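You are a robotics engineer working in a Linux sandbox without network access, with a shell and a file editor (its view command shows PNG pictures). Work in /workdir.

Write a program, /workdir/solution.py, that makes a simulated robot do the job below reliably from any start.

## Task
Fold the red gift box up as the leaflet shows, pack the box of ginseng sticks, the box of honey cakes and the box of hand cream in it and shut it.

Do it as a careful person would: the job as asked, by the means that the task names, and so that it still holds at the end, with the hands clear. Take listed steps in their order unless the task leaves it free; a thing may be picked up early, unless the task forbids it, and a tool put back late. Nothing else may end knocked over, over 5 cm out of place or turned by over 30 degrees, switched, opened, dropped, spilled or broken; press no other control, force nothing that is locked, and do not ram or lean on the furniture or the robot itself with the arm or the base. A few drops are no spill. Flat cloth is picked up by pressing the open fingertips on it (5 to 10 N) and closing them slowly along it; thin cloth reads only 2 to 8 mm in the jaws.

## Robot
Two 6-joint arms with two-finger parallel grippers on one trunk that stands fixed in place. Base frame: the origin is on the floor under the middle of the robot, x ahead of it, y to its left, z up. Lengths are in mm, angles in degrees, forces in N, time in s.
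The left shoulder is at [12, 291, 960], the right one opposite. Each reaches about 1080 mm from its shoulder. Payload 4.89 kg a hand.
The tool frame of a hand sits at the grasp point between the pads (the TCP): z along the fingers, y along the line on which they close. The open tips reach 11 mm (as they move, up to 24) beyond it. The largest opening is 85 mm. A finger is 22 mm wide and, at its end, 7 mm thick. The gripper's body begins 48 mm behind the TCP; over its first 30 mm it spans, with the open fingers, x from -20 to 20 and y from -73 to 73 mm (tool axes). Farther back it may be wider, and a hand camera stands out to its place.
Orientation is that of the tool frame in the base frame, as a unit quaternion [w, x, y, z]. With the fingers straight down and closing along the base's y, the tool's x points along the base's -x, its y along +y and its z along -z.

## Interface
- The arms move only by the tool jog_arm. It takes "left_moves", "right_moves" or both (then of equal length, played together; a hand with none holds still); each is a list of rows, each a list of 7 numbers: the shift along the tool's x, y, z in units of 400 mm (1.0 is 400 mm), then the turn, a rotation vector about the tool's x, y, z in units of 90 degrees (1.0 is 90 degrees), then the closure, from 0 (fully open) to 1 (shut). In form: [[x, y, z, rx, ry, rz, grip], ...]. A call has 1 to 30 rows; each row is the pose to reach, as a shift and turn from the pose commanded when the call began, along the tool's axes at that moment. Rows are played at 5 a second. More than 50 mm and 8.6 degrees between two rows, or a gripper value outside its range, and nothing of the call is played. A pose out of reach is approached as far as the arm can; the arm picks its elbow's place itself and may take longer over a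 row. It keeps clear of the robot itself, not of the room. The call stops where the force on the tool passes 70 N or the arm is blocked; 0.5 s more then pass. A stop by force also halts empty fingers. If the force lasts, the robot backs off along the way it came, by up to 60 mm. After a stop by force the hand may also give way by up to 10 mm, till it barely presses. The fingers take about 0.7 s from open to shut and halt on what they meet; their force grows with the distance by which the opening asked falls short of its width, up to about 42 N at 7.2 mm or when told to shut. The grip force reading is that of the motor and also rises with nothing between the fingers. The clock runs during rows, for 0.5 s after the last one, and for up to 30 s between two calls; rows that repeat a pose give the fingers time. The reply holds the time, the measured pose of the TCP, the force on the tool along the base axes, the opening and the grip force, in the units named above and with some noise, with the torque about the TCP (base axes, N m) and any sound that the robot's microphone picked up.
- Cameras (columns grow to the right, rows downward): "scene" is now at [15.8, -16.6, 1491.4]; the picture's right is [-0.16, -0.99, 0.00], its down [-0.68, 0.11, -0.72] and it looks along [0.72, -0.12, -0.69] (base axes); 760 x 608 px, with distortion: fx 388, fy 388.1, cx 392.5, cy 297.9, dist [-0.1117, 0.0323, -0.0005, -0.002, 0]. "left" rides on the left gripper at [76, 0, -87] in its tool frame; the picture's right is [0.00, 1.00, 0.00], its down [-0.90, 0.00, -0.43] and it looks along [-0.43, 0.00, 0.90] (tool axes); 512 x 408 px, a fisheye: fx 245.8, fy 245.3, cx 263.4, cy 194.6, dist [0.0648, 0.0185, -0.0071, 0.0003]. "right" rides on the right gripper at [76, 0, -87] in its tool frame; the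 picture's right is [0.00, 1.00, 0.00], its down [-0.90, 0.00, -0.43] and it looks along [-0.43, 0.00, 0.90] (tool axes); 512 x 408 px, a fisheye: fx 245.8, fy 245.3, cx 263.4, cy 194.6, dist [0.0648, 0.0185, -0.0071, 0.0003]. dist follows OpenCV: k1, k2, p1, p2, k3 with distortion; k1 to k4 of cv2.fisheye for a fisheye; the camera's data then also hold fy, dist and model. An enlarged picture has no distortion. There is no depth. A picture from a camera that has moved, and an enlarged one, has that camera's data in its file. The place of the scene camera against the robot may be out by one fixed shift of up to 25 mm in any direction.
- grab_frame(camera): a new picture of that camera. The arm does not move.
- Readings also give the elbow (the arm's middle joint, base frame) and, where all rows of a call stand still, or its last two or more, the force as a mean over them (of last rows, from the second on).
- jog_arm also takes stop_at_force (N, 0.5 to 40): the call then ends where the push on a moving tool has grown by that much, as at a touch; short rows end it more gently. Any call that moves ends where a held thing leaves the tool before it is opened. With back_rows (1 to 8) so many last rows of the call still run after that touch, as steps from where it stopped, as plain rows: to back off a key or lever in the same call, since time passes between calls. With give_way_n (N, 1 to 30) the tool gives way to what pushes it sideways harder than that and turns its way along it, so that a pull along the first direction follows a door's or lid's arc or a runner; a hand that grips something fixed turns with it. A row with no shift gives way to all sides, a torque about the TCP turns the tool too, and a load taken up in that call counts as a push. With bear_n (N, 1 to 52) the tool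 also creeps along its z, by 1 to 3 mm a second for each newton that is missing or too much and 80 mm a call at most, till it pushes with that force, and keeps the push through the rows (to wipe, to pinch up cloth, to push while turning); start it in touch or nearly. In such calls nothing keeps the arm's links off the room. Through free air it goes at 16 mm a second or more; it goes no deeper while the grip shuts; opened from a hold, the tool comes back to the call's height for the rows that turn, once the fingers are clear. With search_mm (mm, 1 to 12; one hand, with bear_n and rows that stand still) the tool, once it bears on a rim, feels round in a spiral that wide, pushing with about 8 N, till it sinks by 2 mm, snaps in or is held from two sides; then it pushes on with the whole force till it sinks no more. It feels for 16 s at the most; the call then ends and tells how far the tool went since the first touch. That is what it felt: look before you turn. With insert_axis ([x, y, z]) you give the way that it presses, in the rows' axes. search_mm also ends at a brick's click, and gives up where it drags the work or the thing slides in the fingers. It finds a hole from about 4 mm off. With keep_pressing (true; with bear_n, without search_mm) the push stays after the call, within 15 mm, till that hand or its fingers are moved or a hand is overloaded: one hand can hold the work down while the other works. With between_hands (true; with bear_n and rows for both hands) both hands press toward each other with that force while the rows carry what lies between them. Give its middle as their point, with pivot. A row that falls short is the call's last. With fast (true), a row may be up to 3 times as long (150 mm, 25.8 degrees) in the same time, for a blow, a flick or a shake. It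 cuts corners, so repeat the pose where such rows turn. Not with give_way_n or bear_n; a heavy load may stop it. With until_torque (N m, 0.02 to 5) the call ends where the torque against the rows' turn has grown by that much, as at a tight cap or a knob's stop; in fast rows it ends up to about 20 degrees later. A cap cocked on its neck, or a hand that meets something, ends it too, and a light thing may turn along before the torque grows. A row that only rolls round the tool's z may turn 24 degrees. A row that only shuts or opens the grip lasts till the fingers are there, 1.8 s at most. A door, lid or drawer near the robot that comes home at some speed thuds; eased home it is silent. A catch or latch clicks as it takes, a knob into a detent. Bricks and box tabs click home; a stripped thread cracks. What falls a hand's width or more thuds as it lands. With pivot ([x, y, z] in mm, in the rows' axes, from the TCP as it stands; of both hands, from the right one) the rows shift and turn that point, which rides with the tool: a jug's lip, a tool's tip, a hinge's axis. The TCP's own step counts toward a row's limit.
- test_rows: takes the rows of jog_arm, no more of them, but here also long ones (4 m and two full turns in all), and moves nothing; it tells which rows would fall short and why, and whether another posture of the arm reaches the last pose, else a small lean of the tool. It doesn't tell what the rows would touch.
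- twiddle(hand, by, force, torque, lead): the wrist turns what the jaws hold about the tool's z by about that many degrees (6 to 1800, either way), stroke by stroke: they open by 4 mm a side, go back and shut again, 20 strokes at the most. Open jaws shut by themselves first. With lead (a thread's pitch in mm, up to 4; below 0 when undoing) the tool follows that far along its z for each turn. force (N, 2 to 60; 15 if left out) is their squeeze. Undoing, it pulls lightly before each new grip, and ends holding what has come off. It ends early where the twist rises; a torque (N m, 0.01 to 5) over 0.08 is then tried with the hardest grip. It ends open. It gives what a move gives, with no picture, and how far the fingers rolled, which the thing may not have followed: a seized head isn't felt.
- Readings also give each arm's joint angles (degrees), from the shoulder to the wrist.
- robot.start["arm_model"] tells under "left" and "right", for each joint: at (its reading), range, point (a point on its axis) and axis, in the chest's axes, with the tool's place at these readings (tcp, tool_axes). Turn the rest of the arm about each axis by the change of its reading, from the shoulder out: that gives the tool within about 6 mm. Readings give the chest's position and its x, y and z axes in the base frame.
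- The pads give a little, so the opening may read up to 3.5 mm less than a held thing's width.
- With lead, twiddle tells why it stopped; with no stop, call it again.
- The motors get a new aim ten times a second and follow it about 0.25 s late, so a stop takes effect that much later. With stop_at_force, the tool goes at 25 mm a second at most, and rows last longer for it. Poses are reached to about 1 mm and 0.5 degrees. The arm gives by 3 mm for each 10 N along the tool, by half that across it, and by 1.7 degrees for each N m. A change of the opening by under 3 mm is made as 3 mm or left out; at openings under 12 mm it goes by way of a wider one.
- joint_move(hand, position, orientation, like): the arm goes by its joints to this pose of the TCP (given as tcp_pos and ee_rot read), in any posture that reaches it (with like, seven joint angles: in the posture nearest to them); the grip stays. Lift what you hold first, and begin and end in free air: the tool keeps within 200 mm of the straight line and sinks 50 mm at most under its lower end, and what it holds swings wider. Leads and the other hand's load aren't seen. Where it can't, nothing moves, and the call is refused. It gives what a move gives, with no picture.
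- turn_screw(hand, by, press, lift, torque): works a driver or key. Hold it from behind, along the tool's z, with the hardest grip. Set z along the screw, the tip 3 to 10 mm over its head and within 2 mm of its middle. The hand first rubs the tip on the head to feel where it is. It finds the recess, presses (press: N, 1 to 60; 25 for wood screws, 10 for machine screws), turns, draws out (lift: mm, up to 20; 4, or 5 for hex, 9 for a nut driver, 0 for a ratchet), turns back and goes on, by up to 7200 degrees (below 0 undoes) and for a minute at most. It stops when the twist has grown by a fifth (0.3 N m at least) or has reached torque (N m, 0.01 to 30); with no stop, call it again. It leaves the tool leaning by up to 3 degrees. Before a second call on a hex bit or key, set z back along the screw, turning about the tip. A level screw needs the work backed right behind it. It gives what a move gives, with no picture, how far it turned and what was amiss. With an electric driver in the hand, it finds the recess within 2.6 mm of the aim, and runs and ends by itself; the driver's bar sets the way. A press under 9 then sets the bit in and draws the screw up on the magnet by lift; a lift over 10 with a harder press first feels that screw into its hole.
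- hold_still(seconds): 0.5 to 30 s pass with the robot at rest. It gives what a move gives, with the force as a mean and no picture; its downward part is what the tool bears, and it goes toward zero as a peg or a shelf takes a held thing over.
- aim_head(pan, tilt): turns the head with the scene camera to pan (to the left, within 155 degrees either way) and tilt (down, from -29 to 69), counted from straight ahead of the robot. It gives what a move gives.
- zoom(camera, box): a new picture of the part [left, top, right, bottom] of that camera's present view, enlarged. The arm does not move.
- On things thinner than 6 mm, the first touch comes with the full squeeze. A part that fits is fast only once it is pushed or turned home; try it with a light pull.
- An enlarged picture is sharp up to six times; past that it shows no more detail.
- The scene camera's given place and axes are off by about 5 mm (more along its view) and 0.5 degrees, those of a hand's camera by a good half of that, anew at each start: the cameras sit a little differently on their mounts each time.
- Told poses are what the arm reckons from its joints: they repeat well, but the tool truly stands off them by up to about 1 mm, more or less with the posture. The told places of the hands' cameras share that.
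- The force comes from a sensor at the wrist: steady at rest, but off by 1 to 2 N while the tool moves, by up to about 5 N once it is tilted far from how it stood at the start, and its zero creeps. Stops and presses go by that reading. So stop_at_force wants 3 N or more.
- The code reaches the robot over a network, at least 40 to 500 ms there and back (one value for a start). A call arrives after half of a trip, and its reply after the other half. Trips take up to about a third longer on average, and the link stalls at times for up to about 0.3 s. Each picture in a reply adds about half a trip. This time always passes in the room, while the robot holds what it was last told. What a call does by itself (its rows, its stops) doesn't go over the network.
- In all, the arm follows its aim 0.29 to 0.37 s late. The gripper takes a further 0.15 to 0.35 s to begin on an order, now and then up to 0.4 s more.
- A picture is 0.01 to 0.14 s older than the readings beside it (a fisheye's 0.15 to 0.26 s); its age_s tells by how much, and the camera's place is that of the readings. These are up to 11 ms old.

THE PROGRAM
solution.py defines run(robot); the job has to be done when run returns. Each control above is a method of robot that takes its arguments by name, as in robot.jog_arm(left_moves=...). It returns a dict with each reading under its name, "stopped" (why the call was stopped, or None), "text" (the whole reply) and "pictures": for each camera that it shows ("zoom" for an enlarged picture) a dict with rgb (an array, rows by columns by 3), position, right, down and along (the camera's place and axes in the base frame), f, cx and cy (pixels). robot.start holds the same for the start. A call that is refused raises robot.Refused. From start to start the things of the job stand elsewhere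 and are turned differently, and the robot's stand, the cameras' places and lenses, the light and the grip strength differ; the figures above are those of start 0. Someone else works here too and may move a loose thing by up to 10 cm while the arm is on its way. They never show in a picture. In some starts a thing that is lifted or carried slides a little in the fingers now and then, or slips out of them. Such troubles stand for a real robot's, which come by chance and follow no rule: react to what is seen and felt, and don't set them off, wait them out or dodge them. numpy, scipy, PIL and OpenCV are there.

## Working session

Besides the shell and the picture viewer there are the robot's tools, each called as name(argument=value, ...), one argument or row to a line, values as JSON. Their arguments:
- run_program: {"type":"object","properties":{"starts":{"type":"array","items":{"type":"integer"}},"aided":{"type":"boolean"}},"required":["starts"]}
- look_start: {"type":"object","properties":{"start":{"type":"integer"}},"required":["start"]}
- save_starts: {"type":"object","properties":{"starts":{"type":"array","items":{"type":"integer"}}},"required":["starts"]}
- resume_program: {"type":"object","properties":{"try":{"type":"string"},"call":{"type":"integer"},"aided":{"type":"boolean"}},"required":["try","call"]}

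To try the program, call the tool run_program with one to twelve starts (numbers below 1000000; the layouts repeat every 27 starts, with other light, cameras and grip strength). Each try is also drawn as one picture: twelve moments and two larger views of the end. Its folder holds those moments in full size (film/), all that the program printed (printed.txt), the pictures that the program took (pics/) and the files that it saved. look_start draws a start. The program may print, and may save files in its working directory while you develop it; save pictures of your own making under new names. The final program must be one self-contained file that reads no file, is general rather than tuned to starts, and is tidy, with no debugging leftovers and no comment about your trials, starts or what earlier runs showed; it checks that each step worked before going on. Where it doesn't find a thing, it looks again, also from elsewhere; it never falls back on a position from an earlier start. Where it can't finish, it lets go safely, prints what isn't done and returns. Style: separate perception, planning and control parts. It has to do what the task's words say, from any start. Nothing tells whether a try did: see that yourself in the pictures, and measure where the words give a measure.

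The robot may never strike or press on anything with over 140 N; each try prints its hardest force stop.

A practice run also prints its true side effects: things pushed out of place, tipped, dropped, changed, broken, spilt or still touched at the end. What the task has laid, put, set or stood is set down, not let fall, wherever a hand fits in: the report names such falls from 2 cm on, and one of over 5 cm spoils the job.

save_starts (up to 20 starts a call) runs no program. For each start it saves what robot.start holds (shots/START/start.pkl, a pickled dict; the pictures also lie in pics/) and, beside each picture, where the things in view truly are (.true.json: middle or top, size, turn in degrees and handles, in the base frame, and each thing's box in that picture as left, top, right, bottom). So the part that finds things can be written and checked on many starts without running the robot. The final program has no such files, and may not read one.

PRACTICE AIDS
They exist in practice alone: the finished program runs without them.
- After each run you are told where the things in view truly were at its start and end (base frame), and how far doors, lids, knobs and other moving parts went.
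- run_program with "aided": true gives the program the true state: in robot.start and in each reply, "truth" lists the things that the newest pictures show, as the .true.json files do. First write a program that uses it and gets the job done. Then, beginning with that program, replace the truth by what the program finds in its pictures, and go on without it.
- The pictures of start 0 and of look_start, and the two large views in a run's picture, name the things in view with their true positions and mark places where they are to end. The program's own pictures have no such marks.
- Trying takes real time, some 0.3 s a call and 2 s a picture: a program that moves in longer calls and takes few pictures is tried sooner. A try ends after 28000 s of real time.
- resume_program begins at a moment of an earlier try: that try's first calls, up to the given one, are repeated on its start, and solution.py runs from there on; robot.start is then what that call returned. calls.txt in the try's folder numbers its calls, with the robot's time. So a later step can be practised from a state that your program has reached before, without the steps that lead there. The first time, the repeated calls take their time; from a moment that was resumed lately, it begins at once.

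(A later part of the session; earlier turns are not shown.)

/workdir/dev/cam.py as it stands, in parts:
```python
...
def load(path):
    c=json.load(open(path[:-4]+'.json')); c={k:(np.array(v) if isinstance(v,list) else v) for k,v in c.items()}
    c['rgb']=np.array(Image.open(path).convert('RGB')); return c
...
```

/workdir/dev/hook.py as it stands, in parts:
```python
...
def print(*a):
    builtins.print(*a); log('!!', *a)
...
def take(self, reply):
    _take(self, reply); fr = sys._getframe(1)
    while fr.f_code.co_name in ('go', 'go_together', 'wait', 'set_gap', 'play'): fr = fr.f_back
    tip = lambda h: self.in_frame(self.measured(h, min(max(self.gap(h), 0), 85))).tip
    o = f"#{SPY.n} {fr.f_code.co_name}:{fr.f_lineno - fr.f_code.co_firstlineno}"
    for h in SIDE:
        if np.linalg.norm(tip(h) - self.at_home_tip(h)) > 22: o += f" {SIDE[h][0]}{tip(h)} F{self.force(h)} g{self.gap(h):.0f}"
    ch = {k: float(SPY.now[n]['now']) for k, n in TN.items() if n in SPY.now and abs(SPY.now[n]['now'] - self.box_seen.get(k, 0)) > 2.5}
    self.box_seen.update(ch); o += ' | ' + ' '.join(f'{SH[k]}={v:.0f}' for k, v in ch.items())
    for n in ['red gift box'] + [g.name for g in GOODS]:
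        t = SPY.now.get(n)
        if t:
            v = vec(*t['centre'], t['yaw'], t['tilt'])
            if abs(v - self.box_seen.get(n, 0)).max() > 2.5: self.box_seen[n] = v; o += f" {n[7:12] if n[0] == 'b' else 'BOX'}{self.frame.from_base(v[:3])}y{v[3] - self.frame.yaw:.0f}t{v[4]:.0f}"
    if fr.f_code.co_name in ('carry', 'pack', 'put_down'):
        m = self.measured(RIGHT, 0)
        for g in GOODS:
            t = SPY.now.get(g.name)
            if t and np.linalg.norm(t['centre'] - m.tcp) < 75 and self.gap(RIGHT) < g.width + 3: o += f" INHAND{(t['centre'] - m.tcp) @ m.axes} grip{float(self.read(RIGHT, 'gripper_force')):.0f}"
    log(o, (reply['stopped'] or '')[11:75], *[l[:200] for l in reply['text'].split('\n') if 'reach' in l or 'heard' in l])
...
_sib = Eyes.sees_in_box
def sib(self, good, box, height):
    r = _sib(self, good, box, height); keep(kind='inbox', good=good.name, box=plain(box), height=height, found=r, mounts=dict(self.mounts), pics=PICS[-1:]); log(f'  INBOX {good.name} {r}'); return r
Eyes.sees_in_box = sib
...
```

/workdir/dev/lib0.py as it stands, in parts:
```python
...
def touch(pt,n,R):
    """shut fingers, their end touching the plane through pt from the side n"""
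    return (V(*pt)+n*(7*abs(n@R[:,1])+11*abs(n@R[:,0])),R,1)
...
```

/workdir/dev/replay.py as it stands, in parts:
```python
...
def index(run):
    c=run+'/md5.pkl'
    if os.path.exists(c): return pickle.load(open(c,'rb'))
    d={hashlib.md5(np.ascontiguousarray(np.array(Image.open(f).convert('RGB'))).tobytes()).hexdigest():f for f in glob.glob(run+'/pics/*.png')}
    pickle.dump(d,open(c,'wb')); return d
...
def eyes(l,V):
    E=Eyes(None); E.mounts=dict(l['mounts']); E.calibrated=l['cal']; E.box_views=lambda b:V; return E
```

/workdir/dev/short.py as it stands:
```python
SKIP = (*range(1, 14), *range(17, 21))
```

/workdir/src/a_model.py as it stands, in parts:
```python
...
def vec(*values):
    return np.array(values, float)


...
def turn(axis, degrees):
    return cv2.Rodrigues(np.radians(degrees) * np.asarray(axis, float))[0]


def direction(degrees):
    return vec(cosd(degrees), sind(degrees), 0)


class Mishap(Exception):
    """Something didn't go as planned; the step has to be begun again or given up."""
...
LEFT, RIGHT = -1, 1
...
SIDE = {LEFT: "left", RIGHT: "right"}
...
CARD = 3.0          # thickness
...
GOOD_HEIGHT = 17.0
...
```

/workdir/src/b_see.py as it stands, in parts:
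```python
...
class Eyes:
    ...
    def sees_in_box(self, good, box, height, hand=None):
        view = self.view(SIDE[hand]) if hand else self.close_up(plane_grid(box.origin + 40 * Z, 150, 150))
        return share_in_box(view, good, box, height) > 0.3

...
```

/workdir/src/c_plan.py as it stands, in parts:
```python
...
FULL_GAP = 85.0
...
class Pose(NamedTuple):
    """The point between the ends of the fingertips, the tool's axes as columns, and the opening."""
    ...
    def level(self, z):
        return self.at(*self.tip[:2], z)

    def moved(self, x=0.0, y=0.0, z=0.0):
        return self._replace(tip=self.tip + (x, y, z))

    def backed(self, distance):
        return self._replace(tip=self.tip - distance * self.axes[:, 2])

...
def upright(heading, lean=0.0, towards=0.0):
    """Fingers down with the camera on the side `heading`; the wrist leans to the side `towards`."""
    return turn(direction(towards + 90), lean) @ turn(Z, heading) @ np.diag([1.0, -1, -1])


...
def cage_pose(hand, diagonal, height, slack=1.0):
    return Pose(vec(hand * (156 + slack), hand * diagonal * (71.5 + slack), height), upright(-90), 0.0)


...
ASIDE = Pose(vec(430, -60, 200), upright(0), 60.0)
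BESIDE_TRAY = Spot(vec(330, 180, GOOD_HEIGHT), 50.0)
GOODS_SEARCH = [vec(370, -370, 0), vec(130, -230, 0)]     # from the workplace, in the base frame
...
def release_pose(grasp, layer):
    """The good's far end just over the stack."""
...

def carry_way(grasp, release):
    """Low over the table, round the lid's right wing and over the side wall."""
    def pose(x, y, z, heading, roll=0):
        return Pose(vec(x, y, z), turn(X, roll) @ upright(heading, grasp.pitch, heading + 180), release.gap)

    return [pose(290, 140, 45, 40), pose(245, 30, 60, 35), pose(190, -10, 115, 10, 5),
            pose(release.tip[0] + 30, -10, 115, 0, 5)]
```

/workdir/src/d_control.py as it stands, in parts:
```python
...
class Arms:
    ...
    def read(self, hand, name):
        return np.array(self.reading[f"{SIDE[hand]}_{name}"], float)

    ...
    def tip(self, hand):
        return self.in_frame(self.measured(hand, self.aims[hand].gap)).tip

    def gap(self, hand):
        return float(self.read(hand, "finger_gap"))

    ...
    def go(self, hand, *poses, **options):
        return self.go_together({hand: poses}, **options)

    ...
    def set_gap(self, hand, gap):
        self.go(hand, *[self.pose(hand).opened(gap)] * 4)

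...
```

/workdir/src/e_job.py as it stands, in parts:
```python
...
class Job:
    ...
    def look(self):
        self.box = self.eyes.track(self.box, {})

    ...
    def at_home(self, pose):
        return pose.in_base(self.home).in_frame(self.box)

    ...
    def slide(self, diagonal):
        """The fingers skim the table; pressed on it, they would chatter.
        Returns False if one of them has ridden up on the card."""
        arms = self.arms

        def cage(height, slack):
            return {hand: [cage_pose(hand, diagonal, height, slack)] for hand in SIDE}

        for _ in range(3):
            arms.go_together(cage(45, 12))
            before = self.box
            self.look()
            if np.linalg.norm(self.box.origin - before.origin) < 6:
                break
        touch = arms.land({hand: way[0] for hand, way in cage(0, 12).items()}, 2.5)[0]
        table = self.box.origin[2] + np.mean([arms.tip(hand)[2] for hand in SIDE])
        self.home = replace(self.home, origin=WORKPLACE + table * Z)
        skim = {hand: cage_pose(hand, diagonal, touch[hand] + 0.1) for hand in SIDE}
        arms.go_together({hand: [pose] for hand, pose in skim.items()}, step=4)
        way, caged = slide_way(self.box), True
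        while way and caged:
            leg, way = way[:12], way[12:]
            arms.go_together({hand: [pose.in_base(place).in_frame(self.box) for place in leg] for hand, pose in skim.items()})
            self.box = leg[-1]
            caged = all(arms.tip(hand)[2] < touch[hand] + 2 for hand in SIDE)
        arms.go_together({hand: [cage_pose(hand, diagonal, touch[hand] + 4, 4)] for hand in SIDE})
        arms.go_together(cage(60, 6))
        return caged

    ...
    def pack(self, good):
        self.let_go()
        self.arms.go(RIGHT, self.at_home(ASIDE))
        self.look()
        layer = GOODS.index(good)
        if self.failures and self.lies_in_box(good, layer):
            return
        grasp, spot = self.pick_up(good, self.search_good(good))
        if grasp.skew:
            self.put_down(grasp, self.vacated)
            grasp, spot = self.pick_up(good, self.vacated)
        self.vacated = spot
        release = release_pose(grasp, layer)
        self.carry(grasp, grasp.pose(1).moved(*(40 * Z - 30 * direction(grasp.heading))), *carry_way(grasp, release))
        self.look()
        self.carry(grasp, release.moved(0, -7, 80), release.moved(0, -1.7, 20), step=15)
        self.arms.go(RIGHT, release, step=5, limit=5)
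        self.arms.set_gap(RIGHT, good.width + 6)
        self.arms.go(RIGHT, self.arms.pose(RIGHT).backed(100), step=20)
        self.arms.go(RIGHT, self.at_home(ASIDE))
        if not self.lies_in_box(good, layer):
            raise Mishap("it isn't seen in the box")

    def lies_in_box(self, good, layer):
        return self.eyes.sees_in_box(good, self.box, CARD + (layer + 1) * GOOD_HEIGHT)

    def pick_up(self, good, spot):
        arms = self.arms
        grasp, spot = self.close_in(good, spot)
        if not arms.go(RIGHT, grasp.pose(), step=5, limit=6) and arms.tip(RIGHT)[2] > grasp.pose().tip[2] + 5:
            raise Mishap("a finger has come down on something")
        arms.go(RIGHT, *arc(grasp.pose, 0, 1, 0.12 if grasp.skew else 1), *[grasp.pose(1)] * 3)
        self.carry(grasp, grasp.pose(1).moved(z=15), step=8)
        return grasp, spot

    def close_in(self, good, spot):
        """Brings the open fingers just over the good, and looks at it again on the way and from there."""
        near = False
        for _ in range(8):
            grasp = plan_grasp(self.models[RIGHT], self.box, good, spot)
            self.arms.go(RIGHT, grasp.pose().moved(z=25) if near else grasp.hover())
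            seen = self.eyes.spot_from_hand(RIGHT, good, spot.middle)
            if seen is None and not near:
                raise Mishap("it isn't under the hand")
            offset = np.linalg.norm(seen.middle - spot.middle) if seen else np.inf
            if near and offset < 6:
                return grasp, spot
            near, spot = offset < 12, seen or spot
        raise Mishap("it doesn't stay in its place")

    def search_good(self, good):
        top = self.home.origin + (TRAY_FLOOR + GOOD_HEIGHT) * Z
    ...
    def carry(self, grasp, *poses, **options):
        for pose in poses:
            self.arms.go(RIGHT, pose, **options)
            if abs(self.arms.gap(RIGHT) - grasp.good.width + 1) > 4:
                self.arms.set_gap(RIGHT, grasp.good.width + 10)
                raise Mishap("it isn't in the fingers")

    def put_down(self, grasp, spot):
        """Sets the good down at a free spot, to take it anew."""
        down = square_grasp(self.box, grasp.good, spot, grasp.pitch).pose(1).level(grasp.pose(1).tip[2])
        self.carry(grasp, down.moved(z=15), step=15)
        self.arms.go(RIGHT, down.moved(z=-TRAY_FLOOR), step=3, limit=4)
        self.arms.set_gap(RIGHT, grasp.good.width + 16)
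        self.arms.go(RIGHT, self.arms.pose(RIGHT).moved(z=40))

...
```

```bash
cd /workdir && python3 - <<'E'
p='/workdir/src/e_job.py'; s=open(p).read()
s=s.replace('''        """The fingers skim the table; pressed on it, they would chatter.
        Returns False if one of them has ridden up on the card."""''','''        """The right hand pushes, and bears lightly on the table so as not to climb the card's edge.
        The left one moves away from the robot, where it would chatter, and only skims.
        Returns False if a hand has ridden up on the card."""''')
s=s.replace("cage_pose(hand, diagonal, touch[hand] + 0.1) for hand in SIDE}","cage_pose(hand, diagonal, touch[hand] + (0.2 if hand == LEFT else -0.7)) for hand in SIDE}")
old=s[s.index("        self.vacated = spot\n"):s.index("    def pick_up")]
new='''        self.vacated = spot
        try:
            self.put_in(grasp, release_pose(grasp, layer))
        except Mishap:
            if self.holds(good):
                self.take_back(grasp)
            raise
        self.arms.go(RIGHT, self.arms.pose(RIGHT).backed(100), step=20)
        if not self.lies_in_box(good, layer):
            raise Mishap("it isn't seen in the box")

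    def put_in(self, grasp, release):
        self.carry(grasp, grasp.pose(1).moved(*(40 * Z - 30 * direction(grasp.heading))), *carry_way(grasp))
        for _ in range(3):
            self.look()
            if np.linalg.norm(self.arms.pose(RIGHT).tip - carry_way(grasp)[-1].tip) < 10:
                break
            self.carry(grasp, carry_way(grasp)[-1])
        self.carry(grasp, release.moved(0, -7, 80), release.moved(0, -1.7, 20), step=15)
        self.arms.go(RIGHT, release, step=5, limit=5)
        self.arms.set_gap(RIGHT, grasp.good.width + 6)

    def take_back(self, grasp):
        here = self.arms.pose(RIGHT)
        way = [pose for pose in carry_way(grasp)[::-1] if pose.tip[0] > here.tip[0]]
        if way:
            self.carry(grasp, here.level(max(here.tip[2], way[0].tip[2]) + 15), *way, step=20)
        self.put_down(grasp, self.vacated)

    def lies_in_box(self, good, layer):
        height = CARD + (layer + 1) * GOOD_HEIGHT
        self.arms.go(RIGHT, self.at_home(ASIDE))
        if self.eyes.sees_in_box(good, self.box, height):
            return True
        self.arms.go(RIGHT, OVER_BOX)
        seen = self.eyes.sees_in_box(good, self.box, height, RIGHT)
        self.arms.go(RIGHT, self.at_home(ASIDE))
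        return seen

'''
s=s.replace(old,new)
s=s.replace('''            if abs(self.arms.gap(RIGHT) - grasp.good.width + 1) > 4:
                self.arms.set_gap(RIGHT, grasp.good.width + 10)
                raise Mishap("it isn't in the fingers")
''','''            if not self.holds(grasp.good):
                raise Mishap("it isn't in the fingers")

    def holds(self, good):
        return self.arms.pose(RIGHT).gap < good.width and abs(self.arms.gap(RIGHT) - good.width + 1) < 4
''')
open(p,'w').write(s)
p='/workdir/src/c_plan.py'; s=open(p).read()
old=s[s.index("def carry_way"):]
new='''def carry_way(grasp):
    """Low over the table, round the lid's right wing and over the side wall."""
    def pose(x, y, z, heading, roll=0):
        return Pose(vec(x, y, z), turn(X, roll) @ upright(heading, grasp.pitch, heading + 180), grasp.pose(1).gap)

    return [pose(290, 140, 45, 40), pose(245, 30, 60, 35), pose(190, -10, 115, 10, 5), pose(-15, -10, 115, 0, 5)]
'''
s=s.replace(old,new)
s=s.replace("BESIDE_TRAY =","OVER_BOX = Pose(vec(-30, -25, 170), upright(0, 15, 180), FULL_GAP)\nBESIDE_TRAY =")
open(p,'w').write(s)
p='/workdir/src/b_see.py'; s=open(p).read()
s=s.replace("box, height) > 0.3","box, height) > 0.2")
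open(p,'w').write(s)
p='/workdir/dev/hook.py'; s=open(p).read()
s=s.replace("def sib(self, good, box, height):\n    r = _sib(self, good, box, height)","def sib(self, good, box, height, hand=None):\n    r = _sib(self, good, box, height, hand)")
s=s.replace("('carry', 'pack', 'put_down')","('carry', 'put_in', 'put_down')")
open(p,'w').write(s)
E
python3 - <<'E'
import json,numpy as np
T={t['name']:t for t in json.load(open('/workdir/shots/10/pics/000_scene.true.json'))['things']}['red gift box']; c=np.array(T['centre'][:2]); a=np.radians(T['yaw']); R=np.array([[np.cos(a),-np.sin(a)],[np.sin(a),np.cos(a)]])
for q in((168,-83),(-168,83),(168,83),(-168,-83)): p=c+R@q; print(q,p.round(),p.sum().round())
E
ONLY=0,14,15,16 python3 dev/dry.py 10; ./mk.sh src/*.py dev/hook.py dev/short.py
```

```text
(168, -83) [ 826. -210.] 616.0
(-168, 83) [536.  28.] 564.0
(168, 83) [863. -48.] 815.0
(-168, -83) [ 499. -134.] 365.0
```

run_program(
  starts=[116,118,120,122,123,124,125,126,127,105,106,102],
  aided=true,
)

```text
start 116: the program ran to its end; ended at 166 s after 126 calls; force stops 0; side effects: none; picture: runs/041_start116/film.png
truly, at the start (base frame, mm): red gift box middle [764.0, -132.0, 726.0], turned -16.0 degrees; box of ginseng sticks middle [961.0, -430.0, 737.0], turned -44.0 degrees; red gift box inside top [765.0, -128.0, 728.0], turned -16.0 degrees; box of honey cakes middle [1026.0, -364.0, 737.0], turned -44.0 degrees; box of hand cream middle [1090.0, -298.0, 737.0], turned -44.0 degrees; red gift box left lid wing middle [705.0, 83.0, 726.0], turned to 0.0 degrees (shut 90.0, open 0.0); red gift box left back ear middle [673.0, -8.0, 726.0], turned to 0.0 degrees (shut 90.0, open 0.0); red gift box left inner wall middle [555.0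, -73.0, 726.0], turned to 0.0 degrees (shut 90.0, open 0.0); red gift box left wall top middle [594.0, -84.0, 726.0], turned to 0.0 degrees (shut 90.0, open 0.0); red gift box left outer wall middle [633.0, -95.0, 726.0], turned to -0.0 degrees (shut 90.0, open 0.0); red gift box left front ear middle [621.0, -191.0, 726.0], turned to -0.0 degrees (shut 90.0, open 0.0); red gift box front wall middle [738.0, -225.0, 726.0], turned to 0.0 degrees (shut 90.0, open 0.0); red gift box lid middle [816.0, 52.0, 726.0], turned to -0.0 degrees (shut 90.0, open 0.0); red gift box back wall middle [790.0, -39.0, 726.0], turned to -0.0 degrees (shut 90.0, open 0.0); red gift box tuck flap middle [840.0, 140.0, 726.0], turned to -0.0 degrees (shut 90.0, open 0.0); red gift box right front ear middle [855.0, -256.0, 726.0], turned to -0.0 degrees (shut 90.0, open 0.0)
truly, at the end (base frame, mm): red gift box middle [581.0, 60.0, 726.0], turned -89.0 degrees; box of ginseng sticks middle [578.0, 66.0, 736.0], turned -88.0 degrees; red gift box inside top [585.0, 60.0, 728.0], turned -89.0 degrees; box of honey cakes middle [578.0, 63.0, 753.0], turned -89.0 degrees; box of hand cream middle [577.0, 62.0, 770.0], turned -89.0 degrees; red gift box left inner wall middle [578.0, 277.0, 727.0], turned to 0.0 degrees (shut 90.0, open 0.0); red gift box left wall top middle [579.0, 237.0, 727.0], turned to 0.1 degrees (shut 90.0, open 0.0); red gift box left outer wall middle [579.0, 196.0, 726.0], turned to 0.0 degrees (shut 90.0, open 0.0); red gift box left front ear middle [484.0, 181.0, 727.0], turned to 0.0 degrees (shut 90.0, open 0.0); red gift box left back ear middle [674.0, 183.0, 727.0], turned to 0.1 degrees (shut 90.0, open 0.0); red gift box right inner wall middle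 [583.0, -157.0, 727.0], turned to -0.0 degrees (shut 90.0, open 0.0); red gift box left lid wing middle [770.0, 178.0, 727.0], turned to 0.0 degrees (shut 90.0, open 0.0); red gift box right wall top middle [583.0, -117.0, 727.0], turned to 0.0 degrees (shut 90.0, open 0.0); red gift box front wall middle [485.0, 59.0, 727.0], turned to 0.0 degrees (shut 90.0, open 0.0); red gift box back wall middle [677.0, 61.0, 727.0], turned to 0.0 degrees (shut 90.0, open 0.0); red gift box right outer wall middle [582.0, -76.0, 726.0], turned to -0.0 degrees (shut 90.0, open 0.0)
truly, parts that move: red gift box left lid wing turns from 90 (shut) to 0 (open) degrees: 0 at the start, 0 to 0 on the way, 0 at the end; red gift box left back ear turns from 90 (shut) to 0 (open) degrees: 0 at the start, 0 to 0.1 on the way, 0.1 at the end; red gift box left inner wall turns from 90 (shut) to 0 (open) degrees: 0 at the start, 0 to 0 on the way, 0 at the end; red gift box left wall top turns from 90 (shut) to 0 (open) degrees: 0 at the start, 0 to 0.1 on the way, 0.1 at the end; red gift box left outer wall turns from 90 (shut) to 0 (open) degrees: -0 at the start, -0 to -0 on the way, 0 at the end; red gift box left front ear turns from 90 (shut) to 0 (open) degrees: -0 at the start, -0 to -0 on the way, 0 at the end; red gift box front wall turns from 90 (shut) to 0 (open) degrees: 0 at the start, 0 to 0 on the way, 0 at the end; red gift box lid turns from 90 (shut) to 0 (open) degrees: -0 at the start, -0 to -0 on the way, -0 at the end
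The gift box is folded, packed and shut.

start 118: the program ran to its end; ended at 199 s after 119 calls; force stops 0; side effects: none; picture: runs/041_start118/film.png
truly, at the start (base frame, mm): red gift box middle [681.0, -91.0, 726.0], turned -13.0 degrees; box of ginseng sticks middle [962.0, -438.0, 737.0], turned -26.0 degrees; red gift box inside top [682.0, -87.0, 728.0], turned -13.0 degrees; box of honey cakes middle [1001.0, -355.0, 737.0], turned -26.0 degrees; box of hand cream middle [1041.0, -272.0, 737.0], turned -26.0 degrees; red gift box left front ear middle [542.0, -157.0, 726.0], turned to -0.0 degrees (shut 90.0, open 0.0); red gift box left back ear middle [583.0, 28.0, 726.0], turned to 0.0 degrees (shut 90.0, open 0.0); red gift box front wall middle [660.0, -185.0, 726.0], turned to 0.0 degrees (shut 90.0, open 0.0); red gift box left lid wing middle [610.0, 121.0, 726.0], turned to 0.0 degrees (shut 90.0, open 0.0); red gift box left outer wall middle [548.0, -61.0, 726.0], turned to -0.0 degrees (shut 90.0, open 0.0); red gift box left wall top middle [508.0, -53.0, 726.0], turned to 0.0 degrees (shut 90.0, open 0.0); red gift box left inner wall middle [469.0, -44.0, 726.0], turned to 0.0 degrees (shut 90.0, open 0.0); red gift box back wall middle [702.0, 3.0, 726.0], turned to -0.0 degrees (shut 90.0, open 0.0); red gift box lid middle [722.0, 96.0, 726.0], turned to -0.0 degrees (shut 90.0, open 0.0); red gift box tuck flap middle [742.0, 185.0, 726.0], turned to -0.0 degrees (shut 90.0, open 0.0); red gift box right front ear middle [779.0, -210.0, 726.0], turned to -0.0 degrees (shut 90.0, open 0.0)
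truly, at the end (base frame, mm): red gift box middle [581.0, 60.0, 726.0], turned -89.0 degrees; box of ginseng sticks middle [580.0, 66.0, 736.0], turned -88.0 degrees; red gift box inside top [585.0, 60.0, 728.0], turned -89.0 degrees; box of honey cakes middle [579.0, 63.0, 753.0], turned -88.0 degrees; box of hand cream middle [578.0, 62.0, 770.0], turned -89.0 degrees; red gift box left inner wall middle [578.0, 277.0, 727.0], turned to 0.0 degrees (shut 90.0, open 0.0); red gift box left wall top middle [579.0, 237.0, 727.0], turned to 0.1 degrees (shut 90.0, open 0.0); red gift box left outer wall middle [580.0, 196.0, 726.0], turned to 0.0 degrees (shut 90.0, open 0.0); red gift box left front ear middle [485.0, 180.0, 727.0], turned to 0.0 degrees (shut 90.0, open 0.0); red gift box left back ear middle [675.0, 183.0, 727.0], turned to 0.3 degrees (shut 90.0, open 0.0); red gift box right inner wall middle [585.0, -157.0, 727.0], turned to 0.0 degrees (shut 90.0, open 0.0); red gift box left lid wing middle [771.0, 178.0, 727.0], turned to 0.0 degrees (shut 90.0, open 0.0); red gift box right wall top middle [584.0, -117.0, 727.0], turned to 0.0 degrees (shut 90.0, open 0.0); red gift box front wall middle [485.0, 59.0, 727.0], turned to 0.0 degrees (shut 90.0, open 0.0); red gift box back wall middle [678.0, 62.0, 727.0], turned to 0.0 degrees (shut 90.0, open 0.0); red gift box right outer wall middle [583.0, -76.0, 726.0], turned to -0.0 degrees (shut 90.0, open 0.0)
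truly, parts that move: red gift box left front ear turns from 90 (shut) to 0 (open) degrees: -0 at the start, -0 to -0 on the way, 0 at the end; red gift box left back ear turns from 90 (shut) to 0 (open) degrees: 0 at the start, 0 to 0.3 on the way, 0.3 at the end; red gift box front wall turns from 90 (shut) to 0 (open) degrees: 0 at the start, 0 to 0 on the way, 0 at the end; red gift box left lid wing turns from 90 (shut) to 0 (open) degrees: 0 at the start, 0 to 0 on the way, 0 at the end; red gift box left outer wall turns from 90 (shut) to 0 (open) degrees: -0 at the start, -0 to -0 on the way, 0 at the end; red gift box left wall top turns from 90 (shut) to 0 (open) degrees: 0 at the start, 0 to 0.1 on the way, 0.1 at the end; red gift box left inner wall turns from 90 (shut) to 0 (open) degrees: 0 at the start, 0 to 0 on the way, 0 at the end; red gift box back wall turns from 90 (shut) to 0 (open) degrees: -0 at the start, -0 to -0 on the way, 0 at the end
The gift box is folded, packed and shut.

start 120: the program ran to its end; ended at 173 s after 145 calls; force stops 0; side effects: none; picture: runs/041_start120/film.png
truly, at the start (base frame, mm): red gift box middle [687.0, -126.0, 726.0], turned -29.0 degrees; box of ginseng sticks middle [947.0, -392.0, 737.0], turned -37.0 degrees; red gift box inside top [689.0, -123.0, 728.0], turned -29.0 degrees; box of honey cakes middle [1002.0, -319.0, 737.0], turned -37.0 degrees; box of hand cream middle [1058.0, -246.0, 737.0], turned -37.0 degrees; red gift box left back ear middle [627.0, 16.0, 726.0], turned to 0.0 degrees (shut 90.0, open 0.0); red gift box left lid wing middle [680.0, 97.0, 726.0], turned to 0.0 degrees (shut 90.0, open 0.0); red gift box left inner wall middle [497.0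, -21.0, 726.0], turned to 0.0 degrees (shut 90.0, open 0.0); red gift box left wall top middle [533.0, -40.0, 726.0], turned to 0.0 degrees (shut 90.0, open 0.0); red gift box left outer wall middle [568.0, -60.0, 726.0], turned to -0.0 degrees (shut 90.0, open 0.0); red gift box back wall middle [734.0, -42.0, 726.0], turned to -0.0 degrees (shut 90.0, open 0.0); red gift box lid middle [780.0, 41.0, 726.0], turned to -0.0 degrees (shut 90.0, open 0.0); red gift box left front ear middle [535.0, -150.0, 726.0], turned to -0.0 degrees (shut 90.0, open 0.0); red gift box tuck flap middle [825.0, 121.0, 726.0], turned to -0.0 degrees (shut 90.0, open 0.0); red gift box front wall middle [640.0, -210.0, 726.0], turned to 0.0 degrees (shut 90.0, open 0.0); red gift box right front ear middle [747.0, -268.0, 726.0], turned to -0.0 degrees (shut 90.0, open 0.0)
truly, at the end (base frame, mm): red gift box middle [580.0, 60.0, 726.0], turned -89.0 degrees; box of ginseng sticks middle [577.0, 67.0, 736.0], turned -88.0 degrees; red gift box inside top [584.0, 60.0, 728.0], turned -89.0 degrees; box of honey cakes middle [577.0, 63.0, 753.0], turned -88.0 degrees; box of hand cream middle [578.0, 66.0, 770.0], turned -89.0 degrees; red gift box left inner wall middle [577.0, 277.0, 727.0], turned to 0.0 degrees (shut 90.0, open 0.0); red gift box left wall top middle [577.0, 237.0, 727.0], turned to 0.0 degrees (shut 90.0, open 0.0); red gift box left outer wall middle [578.0, 196.0, 726.0], turned to 0.0 degrees (shut 90.0, open 0.0); red gift box left front ear middle [483.0, 180.0, 727.0], turned to 0.0 degrees (shut 90.0, open 0.0); red gift box left back ear middle [673.0, 183.0, 727.0], turned to 0.0 degrees (shut 90.0, open 0.0); red gift box right inner wall middle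 [583.0, -157.0, 727.0], turned to -0.0 degrees (shut 90.0, open 0.0); red gift box left lid wing middle [769.0, 178.0, 727.0], turned to 0.0 degrees (shut 90.0, open 0.0); red gift box right wall top middle [582.0, -117.0, 727.0], turned to 0.0 degrees (shut 90.0, open 0.0); red gift box front wall middle [484.0, 58.0, 727.0], turned to 0.0 degrees (shut 90.0, open 0.0); red gift box back wall middle [676.0, 61.0, 726.0], turned to -0.0 degrees (shut 90.0, open 0.0); red gift box right outer wall middle [582.0, -76.0, 726.0], turned to 0.0 degrees (shut 90.0, open 0.0)
truly, parts that move: red gift box left back ear turns from 90 (shut) to 0 (open) degrees: 0 at the start, 0 to 0.2 on the way, 0 at the end; red gift box left lid wing turns from 90 (shut) to 0 (open) degrees: 0 at the start, 0 to 0 on the way, 0 at the end; red gift box left inner wall turns from 90 (shut) to 0 (open) degrees: 0 at the start, 0 to 0 on the way, 0 at the end; red gift box left wall top turns from 90 (shut) to 0 (open) degrees: 0 at the start, 0 to 0 on the way, 0 at the end; red gift box left outer wall turns from 90 (shut) to 0 (open) degrees: -0 at the start, -0 to -0 on the way, 0 at the end; red gift box back wall turns from 90 (shut) to 0 (open) degrees: -0 at the start, -0 to -0 on the way, -0 at the end; red gift box lid turns from 90 (shut) to 0 (open) degrees: -0 at the start, -0 to -0 on the way, 0 at the end; red gift box left front ear turns from 90 (shut) to 0 (open) degrees: -0 at the start, -0 to -0 on the way, 0 at the end
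Could not pack the box of honey cakes: it isn't in the fingers
The gift box is folded, packed and shut.

start 122: the program ran to its end; ended at 141 s after 115 calls; force stops 0; side effects: none; picture: runs/041_start122/film.png
truly, at the start (base frame, mm): red gift box middle [732.0, -121.0, 726.0], turned -28.0 degrees; box of ginseng sticks middle [970.0, -413.0, 737.0], turned -34.0 degrees; red gift box inside top [734.0, -117.0, 728.0], turned -28.0 degrees; box of honey cakes middle [1022.0, -336.0, 737.0], turned -34.0 degrees; box of hand cream middle [1074.0, -260.0, 737.0], turned -34.0 degrees; red gift box left inner wall middle [541.0, -17.0, 726.0], turned to 0.0 degrees (shut 90.0, open 0.0); red gift box left wall top middle [576.0, -36.0, 726.0], turned to 0.0 degrees (shut 90.0, open 0.0); red gift box left back ear middle [670.0, 21.0, 726.0], turned to 0.0 degrees (shut 90.0, open 0.0); red gift box left outer wall middle [612.0, -56.0, 726.0], turned to -0.0 degrees (shut 90.0, open 0.0); red gift box left lid wing middle [722.0, 102.0, 726.0], turned to 0.0 degrees (shut 90.0, open 0.0); red gift box right front ear middle [793.0, -262.0, 726.0], turned to -0.0 degrees (shut 90.0, open 0.0); red gift box front wall middle [686.0, -205.0, 726.0], turned to 0.0 degrees (shut 90.0, open 0.0); red gift box left front ear middle [580.0, -146.0, 726.0], turned to -0.0 degrees (shut 90.0, open 0.0); red gift box back wall middle [778.0, -36.0, 726.0], turned to -0.0 degrees (shut 90.0, open 0.0); red gift box lid middle [823.0, 47.0, 726.0], turned to -0.0 degrees (shut 90.0, open 0.0)
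truly, at the end (base frame, mm): red gift box middle [582.0, 59.0, 726.0], turned -89.0 degrees; box of ginseng sticks middle [579.0, 65.0, 736.0], turned -88.0 degrees; red gift box inside top [586.0, 59.0, 728.0], turned -89.0 degrees; box of honey cakes middle [578.0, 62.0, 753.0], turned -88.0 degrees; box of hand cream middle [578.0, 65.0, 770.0], turned -89.0 degrees; red gift box left inner wall middle [578.0, 276.0, 727.0], turned to 0.0 degrees (shut 90.0, open 0.0); red gift box left wall top middle [579.0, 236.0, 727.0], turned to 0.0 degrees (shut 90.0, open 0.0); red gift box left outer wall middle [579.0, 195.0, 727.0], turned to 0.0 degrees (shut 90.0, open 0.0); red gift box left front ear middle [484.0, 179.0, 727.0], turned to 0.0 degrees (shut 90.0, open 0.0); red gift box left back ear middle [675.0, 182.0, 727.0], turned to 0.3 degrees (shut 90.0, open 0.0); red gift box right inner wall middle [585.0, -158.0, 727.0], turned to 0.0 degrees (shut 90.0, open 0.0); red gift box left lid wing middle [771.0, 177.0, 727.0], turned to 0.0 degrees (shut 90.0, open 0.0); red gift box right wall top middle [584.0, -118.0, 727.0], turned to 0.0 degrees (shut 90.0, open 0.0); red gift box front wall middle [485.0, 58.0, 727.0], turned to 0.0 degrees (shut 90.0, open 0.0); red gift box back wall middle [678.0, 61.0, 727.0], turned to 0.0 degrees (shut 90.0, open 0.0); red gift box right outer wall middle [584.0, -77.0, 727.0], turned to 0.0 degrees (shut 90.0, open 0.0)
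truly, parts that move: red gift box left inner wall turns from 90 (shut) to 0 (open) degrees: 0 at the start, 0 to 0 on the way, 0 at the end; red gift box left wall top turns from 90 (shut) to 0 (open) degrees: 0 at the start, 0 to 0 on the way, 0 at the end; red gift box left back ear turns from 90 (shut) to 0 (open) degrees: 0 at the start, 0 to 0.3 on the way, 0.3 at the end; red gift box left outer wall turns from 90 (shut) to 0 (open) degrees: -0 at the start, -0 to -0 on the way, 0 at the end; red gift box left lid wing turns from 90 (shut) to 0 (open) degrees: 0 at the start, 0 to 0 on the way, 0 at the end; red gift box right front ear turns from 90 (shut) to 0 (open) degrees: -0 at the start, -0 to -0 on the way, 0 at the end; red gift box front wall turns from 90 (shut) to 0 (open) degrees: 0 at the start, 0 to 0 on the way, 0 at the end; red gift box left front ear turns from 90 (shut) to 0 (open) degrees: -0 at the start, -0 to -0 on the way, 0 at the end
The gift box is folded, packed and shut.

start 123: the program ran to its end; ended at 189 s after 126 calls; force stops 0; side effects: none; picture: runs/041_start123/film.png
truly, at the start (base frame, mm): red gift box middle [673.0, -152.0, 726.0], turned -63.0 degrees; box of ginseng sticks middle [931.0, -417.0, 737.0], turned -58.0 degrees; red gift box inside top [677.0, -151.0, 728.0], turned -63.0 degrees; box of honey cakes middle [1008.0, -367.0, 737.0], turned -58.0 degrees; box of hand cream middle [1086.0, -318.0, 737.0], turned -58.0 degrees; red gift box left inner wall middle [575.0, 41.0, 726.0], turned to 0.0 degrees (shut 90.0, open 0.0); red gift box left wall top middle [593.0, 5.0, 726.0], turned to 0.0 degrees (shut 90.0, open 0.0); red gift box left back ear middle [703.0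, -1.0, 726.0], turned to 0.0 degrees (shut 90.0, open 0.0); red gift box left outer wall middle [612.0, -31.0, 726.0], turned to -0.0 degrees (shut 90.0, open 0.0); red gift box left lid wing middle [792.0, 36.0, 726.0], turned to 0.0 degrees (shut 90.0, open 0.0); red gift box left front ear middle [533.0, -87.0, 726.0], turned to -0.0 degrees (shut 90.0, open 0.0); red gift box back wall middle [759.0, -109.0, 726.0], turned to -0.0 degrees (shut 90.0, open 0.0); red gift box right front ear middle [643.0, -304.0, 726.0], turned to -0.0 degrees (shut 90.0, open 0.0); red gift box lid middle [844.0, -66.0, 726.0], turned to -0.0 degrees (shut 90.0, open 0.0); red gift box front wall middle [587.0, -196.0, 726.0], turned to -0.0 degrees (shut 90.0, open 0.0); red gift box right inner wall middle [771.0, -346.0, 726.0], turned to 0.0 degrees (shut 90.0, open 0.0)
truly, at the end (base frame, mm): red gift box middle [585.0, 58.0, 726.0], turned -90.0 degrees; box of ginseng sticks middle [582.0, 63.0, 736.0], turned -89.0 degrees; red gift box inside top [589.0, 58.0, 728.0], turned -90.0 degrees; box of honey cakes middle [582.0, 60.0, 753.0], turned -89.0 degrees; box of hand cream middle [581.0, 59.0, 770.0], turned -89.0 degrees; red gift box left inner wall middle [583.0, 275.0, 727.0], turned to 0.0 degrees (shut 90.0, open 0.0); red gift box left wall top middle [584.0, 235.0, 727.0], turned to 0.0 degrees (shut 90.0, open 0.0); red gift box left outer wall middle [584.0, 194.0, 726.0], turned to 0.0 degrees (shut 90.0, open 0.0); red gift box left front ear middle [489.0, 179.0, 727.0], turned to 0.0 degrees (shut 90.0, open 0.0); red gift box left back ear middle [679.0, 180.0, 727.0], turned to 0.0 degrees (shut 90.0, open 0.0); red gift box right inner wall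 middle [587.0, -159.0, 727.0], turned to 0.0 degrees (shut 90.0, open 0.0); red gift box left lid wing middle [775.0, 175.0, 727.0], turned to 0.0 degrees (shut 90.0, open 0.0); red gift box right wall top middle [586.0, -119.0, 727.0], turned to 0.0 degrees (shut 90.0, open 0.0); red gift box front wall middle [489.0, 58.0, 727.0], turned to 0.0 degrees (shut 90.0, open 0.0); red gift box back wall middle [682.0, 59.0, 726.0], turned to -0.0 degrees (shut 90.0, open 0.0); red gift box right outer wall middle [586.0, -78.0, 726.0], turned to 0.0 degrees (shut 90.0, open 0.0)
truly, parts that move: red gift box left inner wall turns from 90 (shut) to 0 (open) degrees: 0 at the start, 0 to 0 on the way, 0 at the end; red gift box left wall top turns from 90 (shut) to 0 (open) degrees: 0 at the start, 0 to 0 on the way, 0 at the end; red gift box left back ear turns from 90 (shut) to 0 (open) degrees: 0 at the start, 0 to 0 on the way, 0 at the end; red gift box left outer wall turns from 90 (shut) to 0 (open) degrees: -0 at the start, -0 to -0 on the way, 0 at the end; red gift box left lid wing turns from 90 (shut) to 0 (open) degrees: 0 at the start, 0 to 0 on the way, 0 at the end; red gift box left front ear turns from 90 (shut) to 0 (open) degrees: -0 at the start, -0 to -0 on the way, 0 at the end; red gift box back wall turns from 90 (shut) to 0 (open) degrees: -0 at the start, -0 to -0 on the way, -0 at the end; red gift box right front ear turns from 90 (shut) to 0 (open) degrees: -0 at the start, -0 to -0 on the way, 0 at the end
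The gift box is folded, packed and shut.

start 124: the program ran to its end; ended at 226 s after 128 calls; force stops 0; side effects: none; picture: runs/041_start124/film.png
truly, at the start (base frame, mm): red gift box middle [728.0, -39.0, 726.0], turned -21.0 degrees; box of ginseng sticks middle [951.0, -398.0, 737.0], turned -48.0 degrees; red gift box inside top [729.0, -35.0, 728.0], turned -21.0 degrees; box of honey cakes middle [1020.0, -337.0, 737.0], turned -48.0 degrees; box of hand cream middle [1088.0, -276.0, 737.0], turned -48.0 degrees; red gift box left inner wall middle [525.0, 40.0, 726.0], turned to 0.0 degrees (shut 90.0, open 0.0); red gift box left wall top middle [563.0, 26.0, 726.0], turned to 0.0 degrees (shut 90.0, open 0.0); red gift box left back ear middle [649.0, 94.0, 726.0], turned to 0.0 degrees (shut 90.0, open 0.0); red gift box left outer wall middle [601.0, 11.0, 726.0], turned to -0.0 degrees (shut 90.0, open 0.0); red gift box left lid wing middle [690.0, 181.0, 726.0], turned to 0.0 degrees (shut 90.0, open 0.0); red gift box front wall middle [693.0, -128.0, 726.0], turned to 0.0 degrees (shut 90.0, open 0.0); red gift box right front ear middle [806.0, -171.0, 726.0], turned to -0.0 degrees (shut 90.0, open 0.0); red gift box left front ear middle [580.0, -83.0, 726.0], turned to -0.0 degrees (shut 90.0, open 0.0); red gift box back wall middle [763.0, 51.0, 726.0], turned to -0.0 degrees (shut 90.0, open 0.0); red gift box lid middle [797.0, 140.0, 726.0], turned to -0.0 degrees (shut 90.0, open 0.0)
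truly, at the end (base frame, mm): red gift box middle [581.0, 60.0, 726.0], turned -89.0 degrees; box of ginseng sticks middle [578.0, 66.0, 736.0], turned -88.0 degrees; red gift box inside top [585.0, 60.0, 728.0], turned -89.0 degrees; box of honey cakes middle [578.0, 62.0, 753.0], turned -88.0 degrees; box of hand cream middle [577.0, 62.0, 770.0], turned -90.0 degrees; red gift box left inner wall middle [578.0, 277.0, 727.0], turned to 0.0 degrees (shut 90.0, open 0.0); red gift box left wall top middle [578.0, 236.0, 727.0], turned to 0.1 degrees (shut 90.0, open 0.0); red gift box left outer wall middle [579.0, 196.0, 726.0], turned to 0.0 degrees (shut 90.0, open 0.0); red gift box left front ear middle [484.0, 180.0, 727.0], turned to 0.0 degrees (shut 90.0, open 0.0); red gift box left back ear middle [674.0, 182.0, 727.0], turned to 0.1 degrees (shut 90.0, open 0.0); red gift box right inner wall middle [584.0, -157.0, 727.0], turned to -0.0 degrees (shut 90.0, open 0.0); red gift box left lid wing middle [770.0, 178.0, 727.0], turned to 0.0 degrees (shut 90.0, open 0.0); red gift box right wall top middle [584.0, -117.0, 727.0], turned to 0.0 degrees (shut 90.0, open 0.0); red gift box front wall middle [485.0, 58.0, 727.0], turned to 0.0 degrees (shut 90.0, open 0.0); red gift box back wall middle [678.0, 61.0, 726.0], turned to -0.0 degrees (shut 90.0, open 0.0); red gift box right outer wall middle [583.0, -76.0, 727.0], turned to 0.0 degrees (shut 90.0, open 0.0)
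truly, parts that move: red gift box left inner wall turns from 90 (shut) to 0 (open) degrees: 0 at the start, 0 to 0 on the way, 0 at the end; red gift box left wall top turns from 90 (shut) to 0 (open) degrees: 0 at the start, 0 to 0.1 on the way, 0.1 at the end; red gift box left back ear turns from 90 (shut) to 0 (open) degrees: 0 at the start, 0 to 0.4 on the way, 0.1 at the end; red gift box left outer wall turns from 90 (shut) to 0 (open) degrees: -0 at the start, -0 to -0 on the way, 0 at the end; red gift box left lid wing turns from 90 (shut) to 0 (open) degrees: 0 at the start, 0 to 0 on the way, 0 at the end; red gift box front wall turns from 90 (shut) to 0 (open) degrees: 0 at the start, 0 to 0 on the way, 0 at the end; red gift box right front ear turns from 90 (shut) to 0 (open) degrees: -0 at the start, -0 to -0 on the way, 0 at the end; red gift box left front ear turns from 90 (shut) to 0 (open) degrees: -0 at the start, -0 to -0 on the way, 0 at the end
The gift box is folded, packed and shut.

start 125: the program ran to its end; ended at 157 s after 126 calls; force stops 0; side effects: none; picture: runs/041_start125/film.png
truly, at the start (base frame, mm): red gift box middle [703.0, -174.0, 726.0], turned -71.0 degrees; box of ginseng sticks middle [950.0, -396.0, 737.0], turned -52.0 degrees; red gift box inside top [706.0, -173.0, 728.0], turned -71.0 degrees; box of honey cakes middle [1023.0, -340.0, 737.0], turned -52.0 degrees; box of hand cream middle [1095.0, -283.0, 737.0], turned -52.0 degrees; red gift box left inner wall middle [633.0, 32.0, 726.0], turned to 0.0 degrees (shut 90.0, open 0.0); red gift box left wall top middle [646.0, -6.0, 726.0], turned to 0.0 degrees (shut 90.0, open 0.0); red gift box left outer wall middle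 [659.0, -45.0, 726.0], turned to -0.0 degrees (shut 90.0, open 0.0); red gift box left back ear middle [754.0, -29.0, 726.0], turned to 0.0 degrees (shut 90.0, open 0.0); red gift box right front ear middle [651.0, -320.0, 726.0], turned to -0.0 degrees (shut 90.0, open 0.0); red gift box left front ear middle [574.0, -89.0, 726.0], turned to -0.0 degrees (shut 90.0, open 0.0); red gift box front wall middle [611.0, -205.0, 726.0], turned to 0.0 degrees (shut 90.0, open 0.0); red gift box left lid wing middle [847.0, -4.0, 726.0], turned to 0.0 degrees (shut 90.0, open 0.0); red gift box back wall middle [794.0, -143.0, 726.0], turned to -0.0 degrees (shut 90.0, open 0.0); red gift box right outer wall middle [746.0, -303.0, 726.0], turned to -0.0 degrees (shut 90.0, open 0.0); red gift box right wall top middle [759.0, -342.0, 726.0], turned to 0.0 degrees (shut 90.0, open 0.0)
truly, at the end (base frame, mm): red gift box middle [585.0, 58.0, 726.0], turned -90.0 degrees; box of ginseng sticks middle [583.0, 65.0, 736.0], turned -89.0 degrees; red gift box inside top [589.0, 58.0, 728.0], turned -90.0 degrees; box of honey cakes middle [582.0, 61.0, 753.0], turned -89.0 degrees; box of hand cream middle [580.0, 59.0, 770.0], turned -89.0 degrees; red gift box left inner wall middle [585.0, 276.0, 727.0], turned to 0.0 degrees (shut 90.0, open 0.0); red gift box left wall top middle [585.0, 235.0, 727.0], turned to 0.1 degrees (shut 90.0, open 0.0); red gift box left outer wall middle [585.0, 194.0, 726.0], turned to 0.0 degrees (shut 90.0, open 0.0); red gift box left front ear middle [490.0, 180.0, 727.0], turned to 0.2 degrees (shut 90.0, open 0.0); red gift box left back ear middle [680.0, 180.0, 727.0], turned to 0.0 degrees (shut 90.0, open 0.0); red gift box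 right inner wall middle [586.0, -159.0, 727.0], turned to 0.0 degrees (shut 90.0, open 0.0); red gift box left lid wing middle [776.0, 174.0, 727.0], turned to 0.0 degrees (shut 90.0, open 0.0); red gift box right wall top middle [586.0, -118.0, 727.0], turned to 0.0 degrees (shut 90.0, open 0.0); red gift box front wall middle [489.0, 58.0, 727.0], turned to 0.0 degrees (shut 90.0, open 0.0); red gift box back wall middle [682.0, 59.0, 726.0], turned to -0.0 degrees (shut 90.0, open 0.0); red gift box right outer wall middle [586.0, -78.0, 727.0], turned to 0.0 degrees (shut 90.0, open 0.0)
truly, parts that move: red gift box left inner wall turns from 90 (shut) to 0 (open) degrees: 0 at the start, 0 to 0 on the way, 0 at the end; red gift box left wall top turns from 90 (shut) to 0 (open) degrees: 0 at the start, 0 to 0.1 on the way, 0.1 at the end; red gift box left outer wall turns from 90 (shut) to 0 (open) degrees: -0 at the start, -0 to -0 on the way, 0 at the end; red gift box left back ear turns from 90 (shut) to 0 (open) degrees: 0 at the start, 0 to 0 on the way, 0 at the end; red gift box right front ear turns from 90 (shut) to 0 (open) degrees: -0 at the start, -0 to -0 on the way, 0 at the end; red gift box left front ear turns from 90 (shut) to 0 (open) degrees: -0 at the start, -0 to 0.2 on the way, 0.2 at the end; red gift box front wall turns from 90 (shut) to 0 (open) degrees: 0 at the start, 0 to 0 on the way, 0 at the end; red gift box left lid wing turns from 90 (shut) to 0 (open) degrees: 0 at the start, 0 to 0 on the way, 0 at the end
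The gift box is folded, packed and shut.

start 126: the program ran to its end; ended at 195 s after 126 calls; force stops 0; side effects: none; picture: runs/041_start126/film.png
truly, at the start (base frame, mm): red gift box middle [692.0, -157.0, 726.0], turned -58.0 degrees; box of ginseng sticks middle [995.0, -445.0, 737.0], turned -33.0 degrees; red gift box inside top [696.0, -155.0, 728.0], turned -58.0 degrees; box of honey cakes middle [1045.0, -367.0, 737.0], turned -33.0 degrees; box of hand cream middle [1095.0, -290.0, 737.0], turned -33.0 degrees; red gift box left inner wall middle [576.0, 27.0, 726.0], turned to 0.0 degrees (shut 90.0, open 0.0); red gift box left wall top middle [598.0, -7.0, 726.0], turned to 0.0 degrees (shut 90.0, open 0.0); red gift box left back ear middle [708.0, -3.0, 726.0], turned to 0.0 degrees (shut 90.0, open 0.0); red gift box left outer wall middle [620.0, -42.0, 726.0], turned to -0.0 degrees (shut 90.0, open 0.0); red gift box left lid wing middle [792.0, 43.0, 726.0], turned to 0.0 degrees (shut 90.0, open 0.0); red gift box left front ear middle [547.0, -105.0, 726.0], turned to -0.0 degrees (shut 90.0, open 0.0); red gift box back wall middle [774.0, -105.0, 726.0], turned to -0.0 degrees (shut 90.0, open 0.0); red gift box lid middle [854.0, -54.0, 726.0], turned to -0.0 degrees (shut 90.0, open 0.0); red gift box front wall middle [611.0, -208.0, 726.0], turned to 0.0 degrees (shut 90.0, open 0.0); red gift box tuck flap middle [931.0, -6.0, 726.0], turned to -0.0 degrees (shut 90.0, open 0.0); red gift box right front ear middle [677.0, -310.0, 726.0], turned to -0.0 degrees (shut 90.0, open 0.0)
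truly, at the end (base frame, mm): red gift box middle [585.0, 58.0, 726.0], turned -90.0 degrees; box of ginseng sticks middle [582.0, 64.0, 736.0], turned -88.0 degrees; red gift box inside top [589.0, 58.0, 728.0], turned -90.0 degrees; box of honey cakes middle [583.0, 61.0, 753.0], turned -90.0 degrees; box of hand cream middle [582.0, 59.0, 770.0], turned -89.0 degrees; red gift box left inner wall middle [584.0, 275.0, 727.0], turned to 0.0 degrees (shut 90.0, open 0.0); red gift box left wall top middle [584.0, 235.0, 727.0], turned to 0.0 degrees (shut 90.0, open 0.0); red gift box left outer wall middle [585.0, 194.0, 726.0], turned to 0.0 degrees (shut 90.0, open 0.0); red gift box left front ear middle [490.0, 179.0, 727.0], turned to 0.0 degrees (shut 90.0, open 0.0); red gift box left back ear middle [680.0, 180.0, 727.0], turned to 0.0 degrees (shut 90.0, open 0.0); red gift box right inner wall middle [587.0, -159.0, 727.0], turned to 0.0 degrees (shut 90.0, open 0.0); red gift box left lid wing middle [776.0, 174.0, 727.0], turned to 0.0 degrees (shut 90.0, open 0.0); red gift box right wall top middle [586.0, -119.0, 727.0], turned to 0.0 degrees (shut 90.0, open 0.0); red gift box front wall middle [489.0, 57.0, 727.0], turned to 0.0 degrees (shut 90.0, open 0.0); red gift box back wall middle [682.0, 58.0, 727.0], turned to 0.0 degrees (shut 90.0, open 0.0); red gift box right outer wall middle [586.0, -78.0, 726.0], turned to -0.0 degrees (shut 90.0, open 0.0)
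truly, parts that move: red gift box left inner wall turns from 90 (shut) to 0 (open) degrees: 0 at the start, 0 to 0 on the way, 0 at the end; red gift box left wall top turns from 90 (shut) to 0 (open) degrees: 0 at the start, 0 to 0 on the way, 0 at the end; red gift box left back ear turns from 90 (shut) to 0 (open) degrees: 0 at the start, 0 to 0 on the way, 0 at the end; red gift box left outer wall turns from 90 (shut) to 0 (open) degrees: -0 at the start, -0 to -0 on the way, 0 at the end; red gift box left lid wing turns from 90 (shut) to 0 (open) degrees: 0 at the start, 0 to 0 on the way, 0 at the end; red gift box left front ear turns from 90 (shut) to 0 (open) degrees: -0 at the start, -0 to -0 on the way, 0 at the end; red gift box back wall turns from 90 (shut) to 0 (open) degrees: -0 at the start, -0 to -0 on the way, 0 at the end; red gift box lid turns from 90 (shut) to 0 (open) degrees: -0 at the start, -0 to -0 on the way, -0 at the end
The gift box is folded, packed and shut.

start 127: the program ran to its end; ended at 176 s after 128 calls; force stops 0; side effects: none; picture: runs/041_start127/film.png
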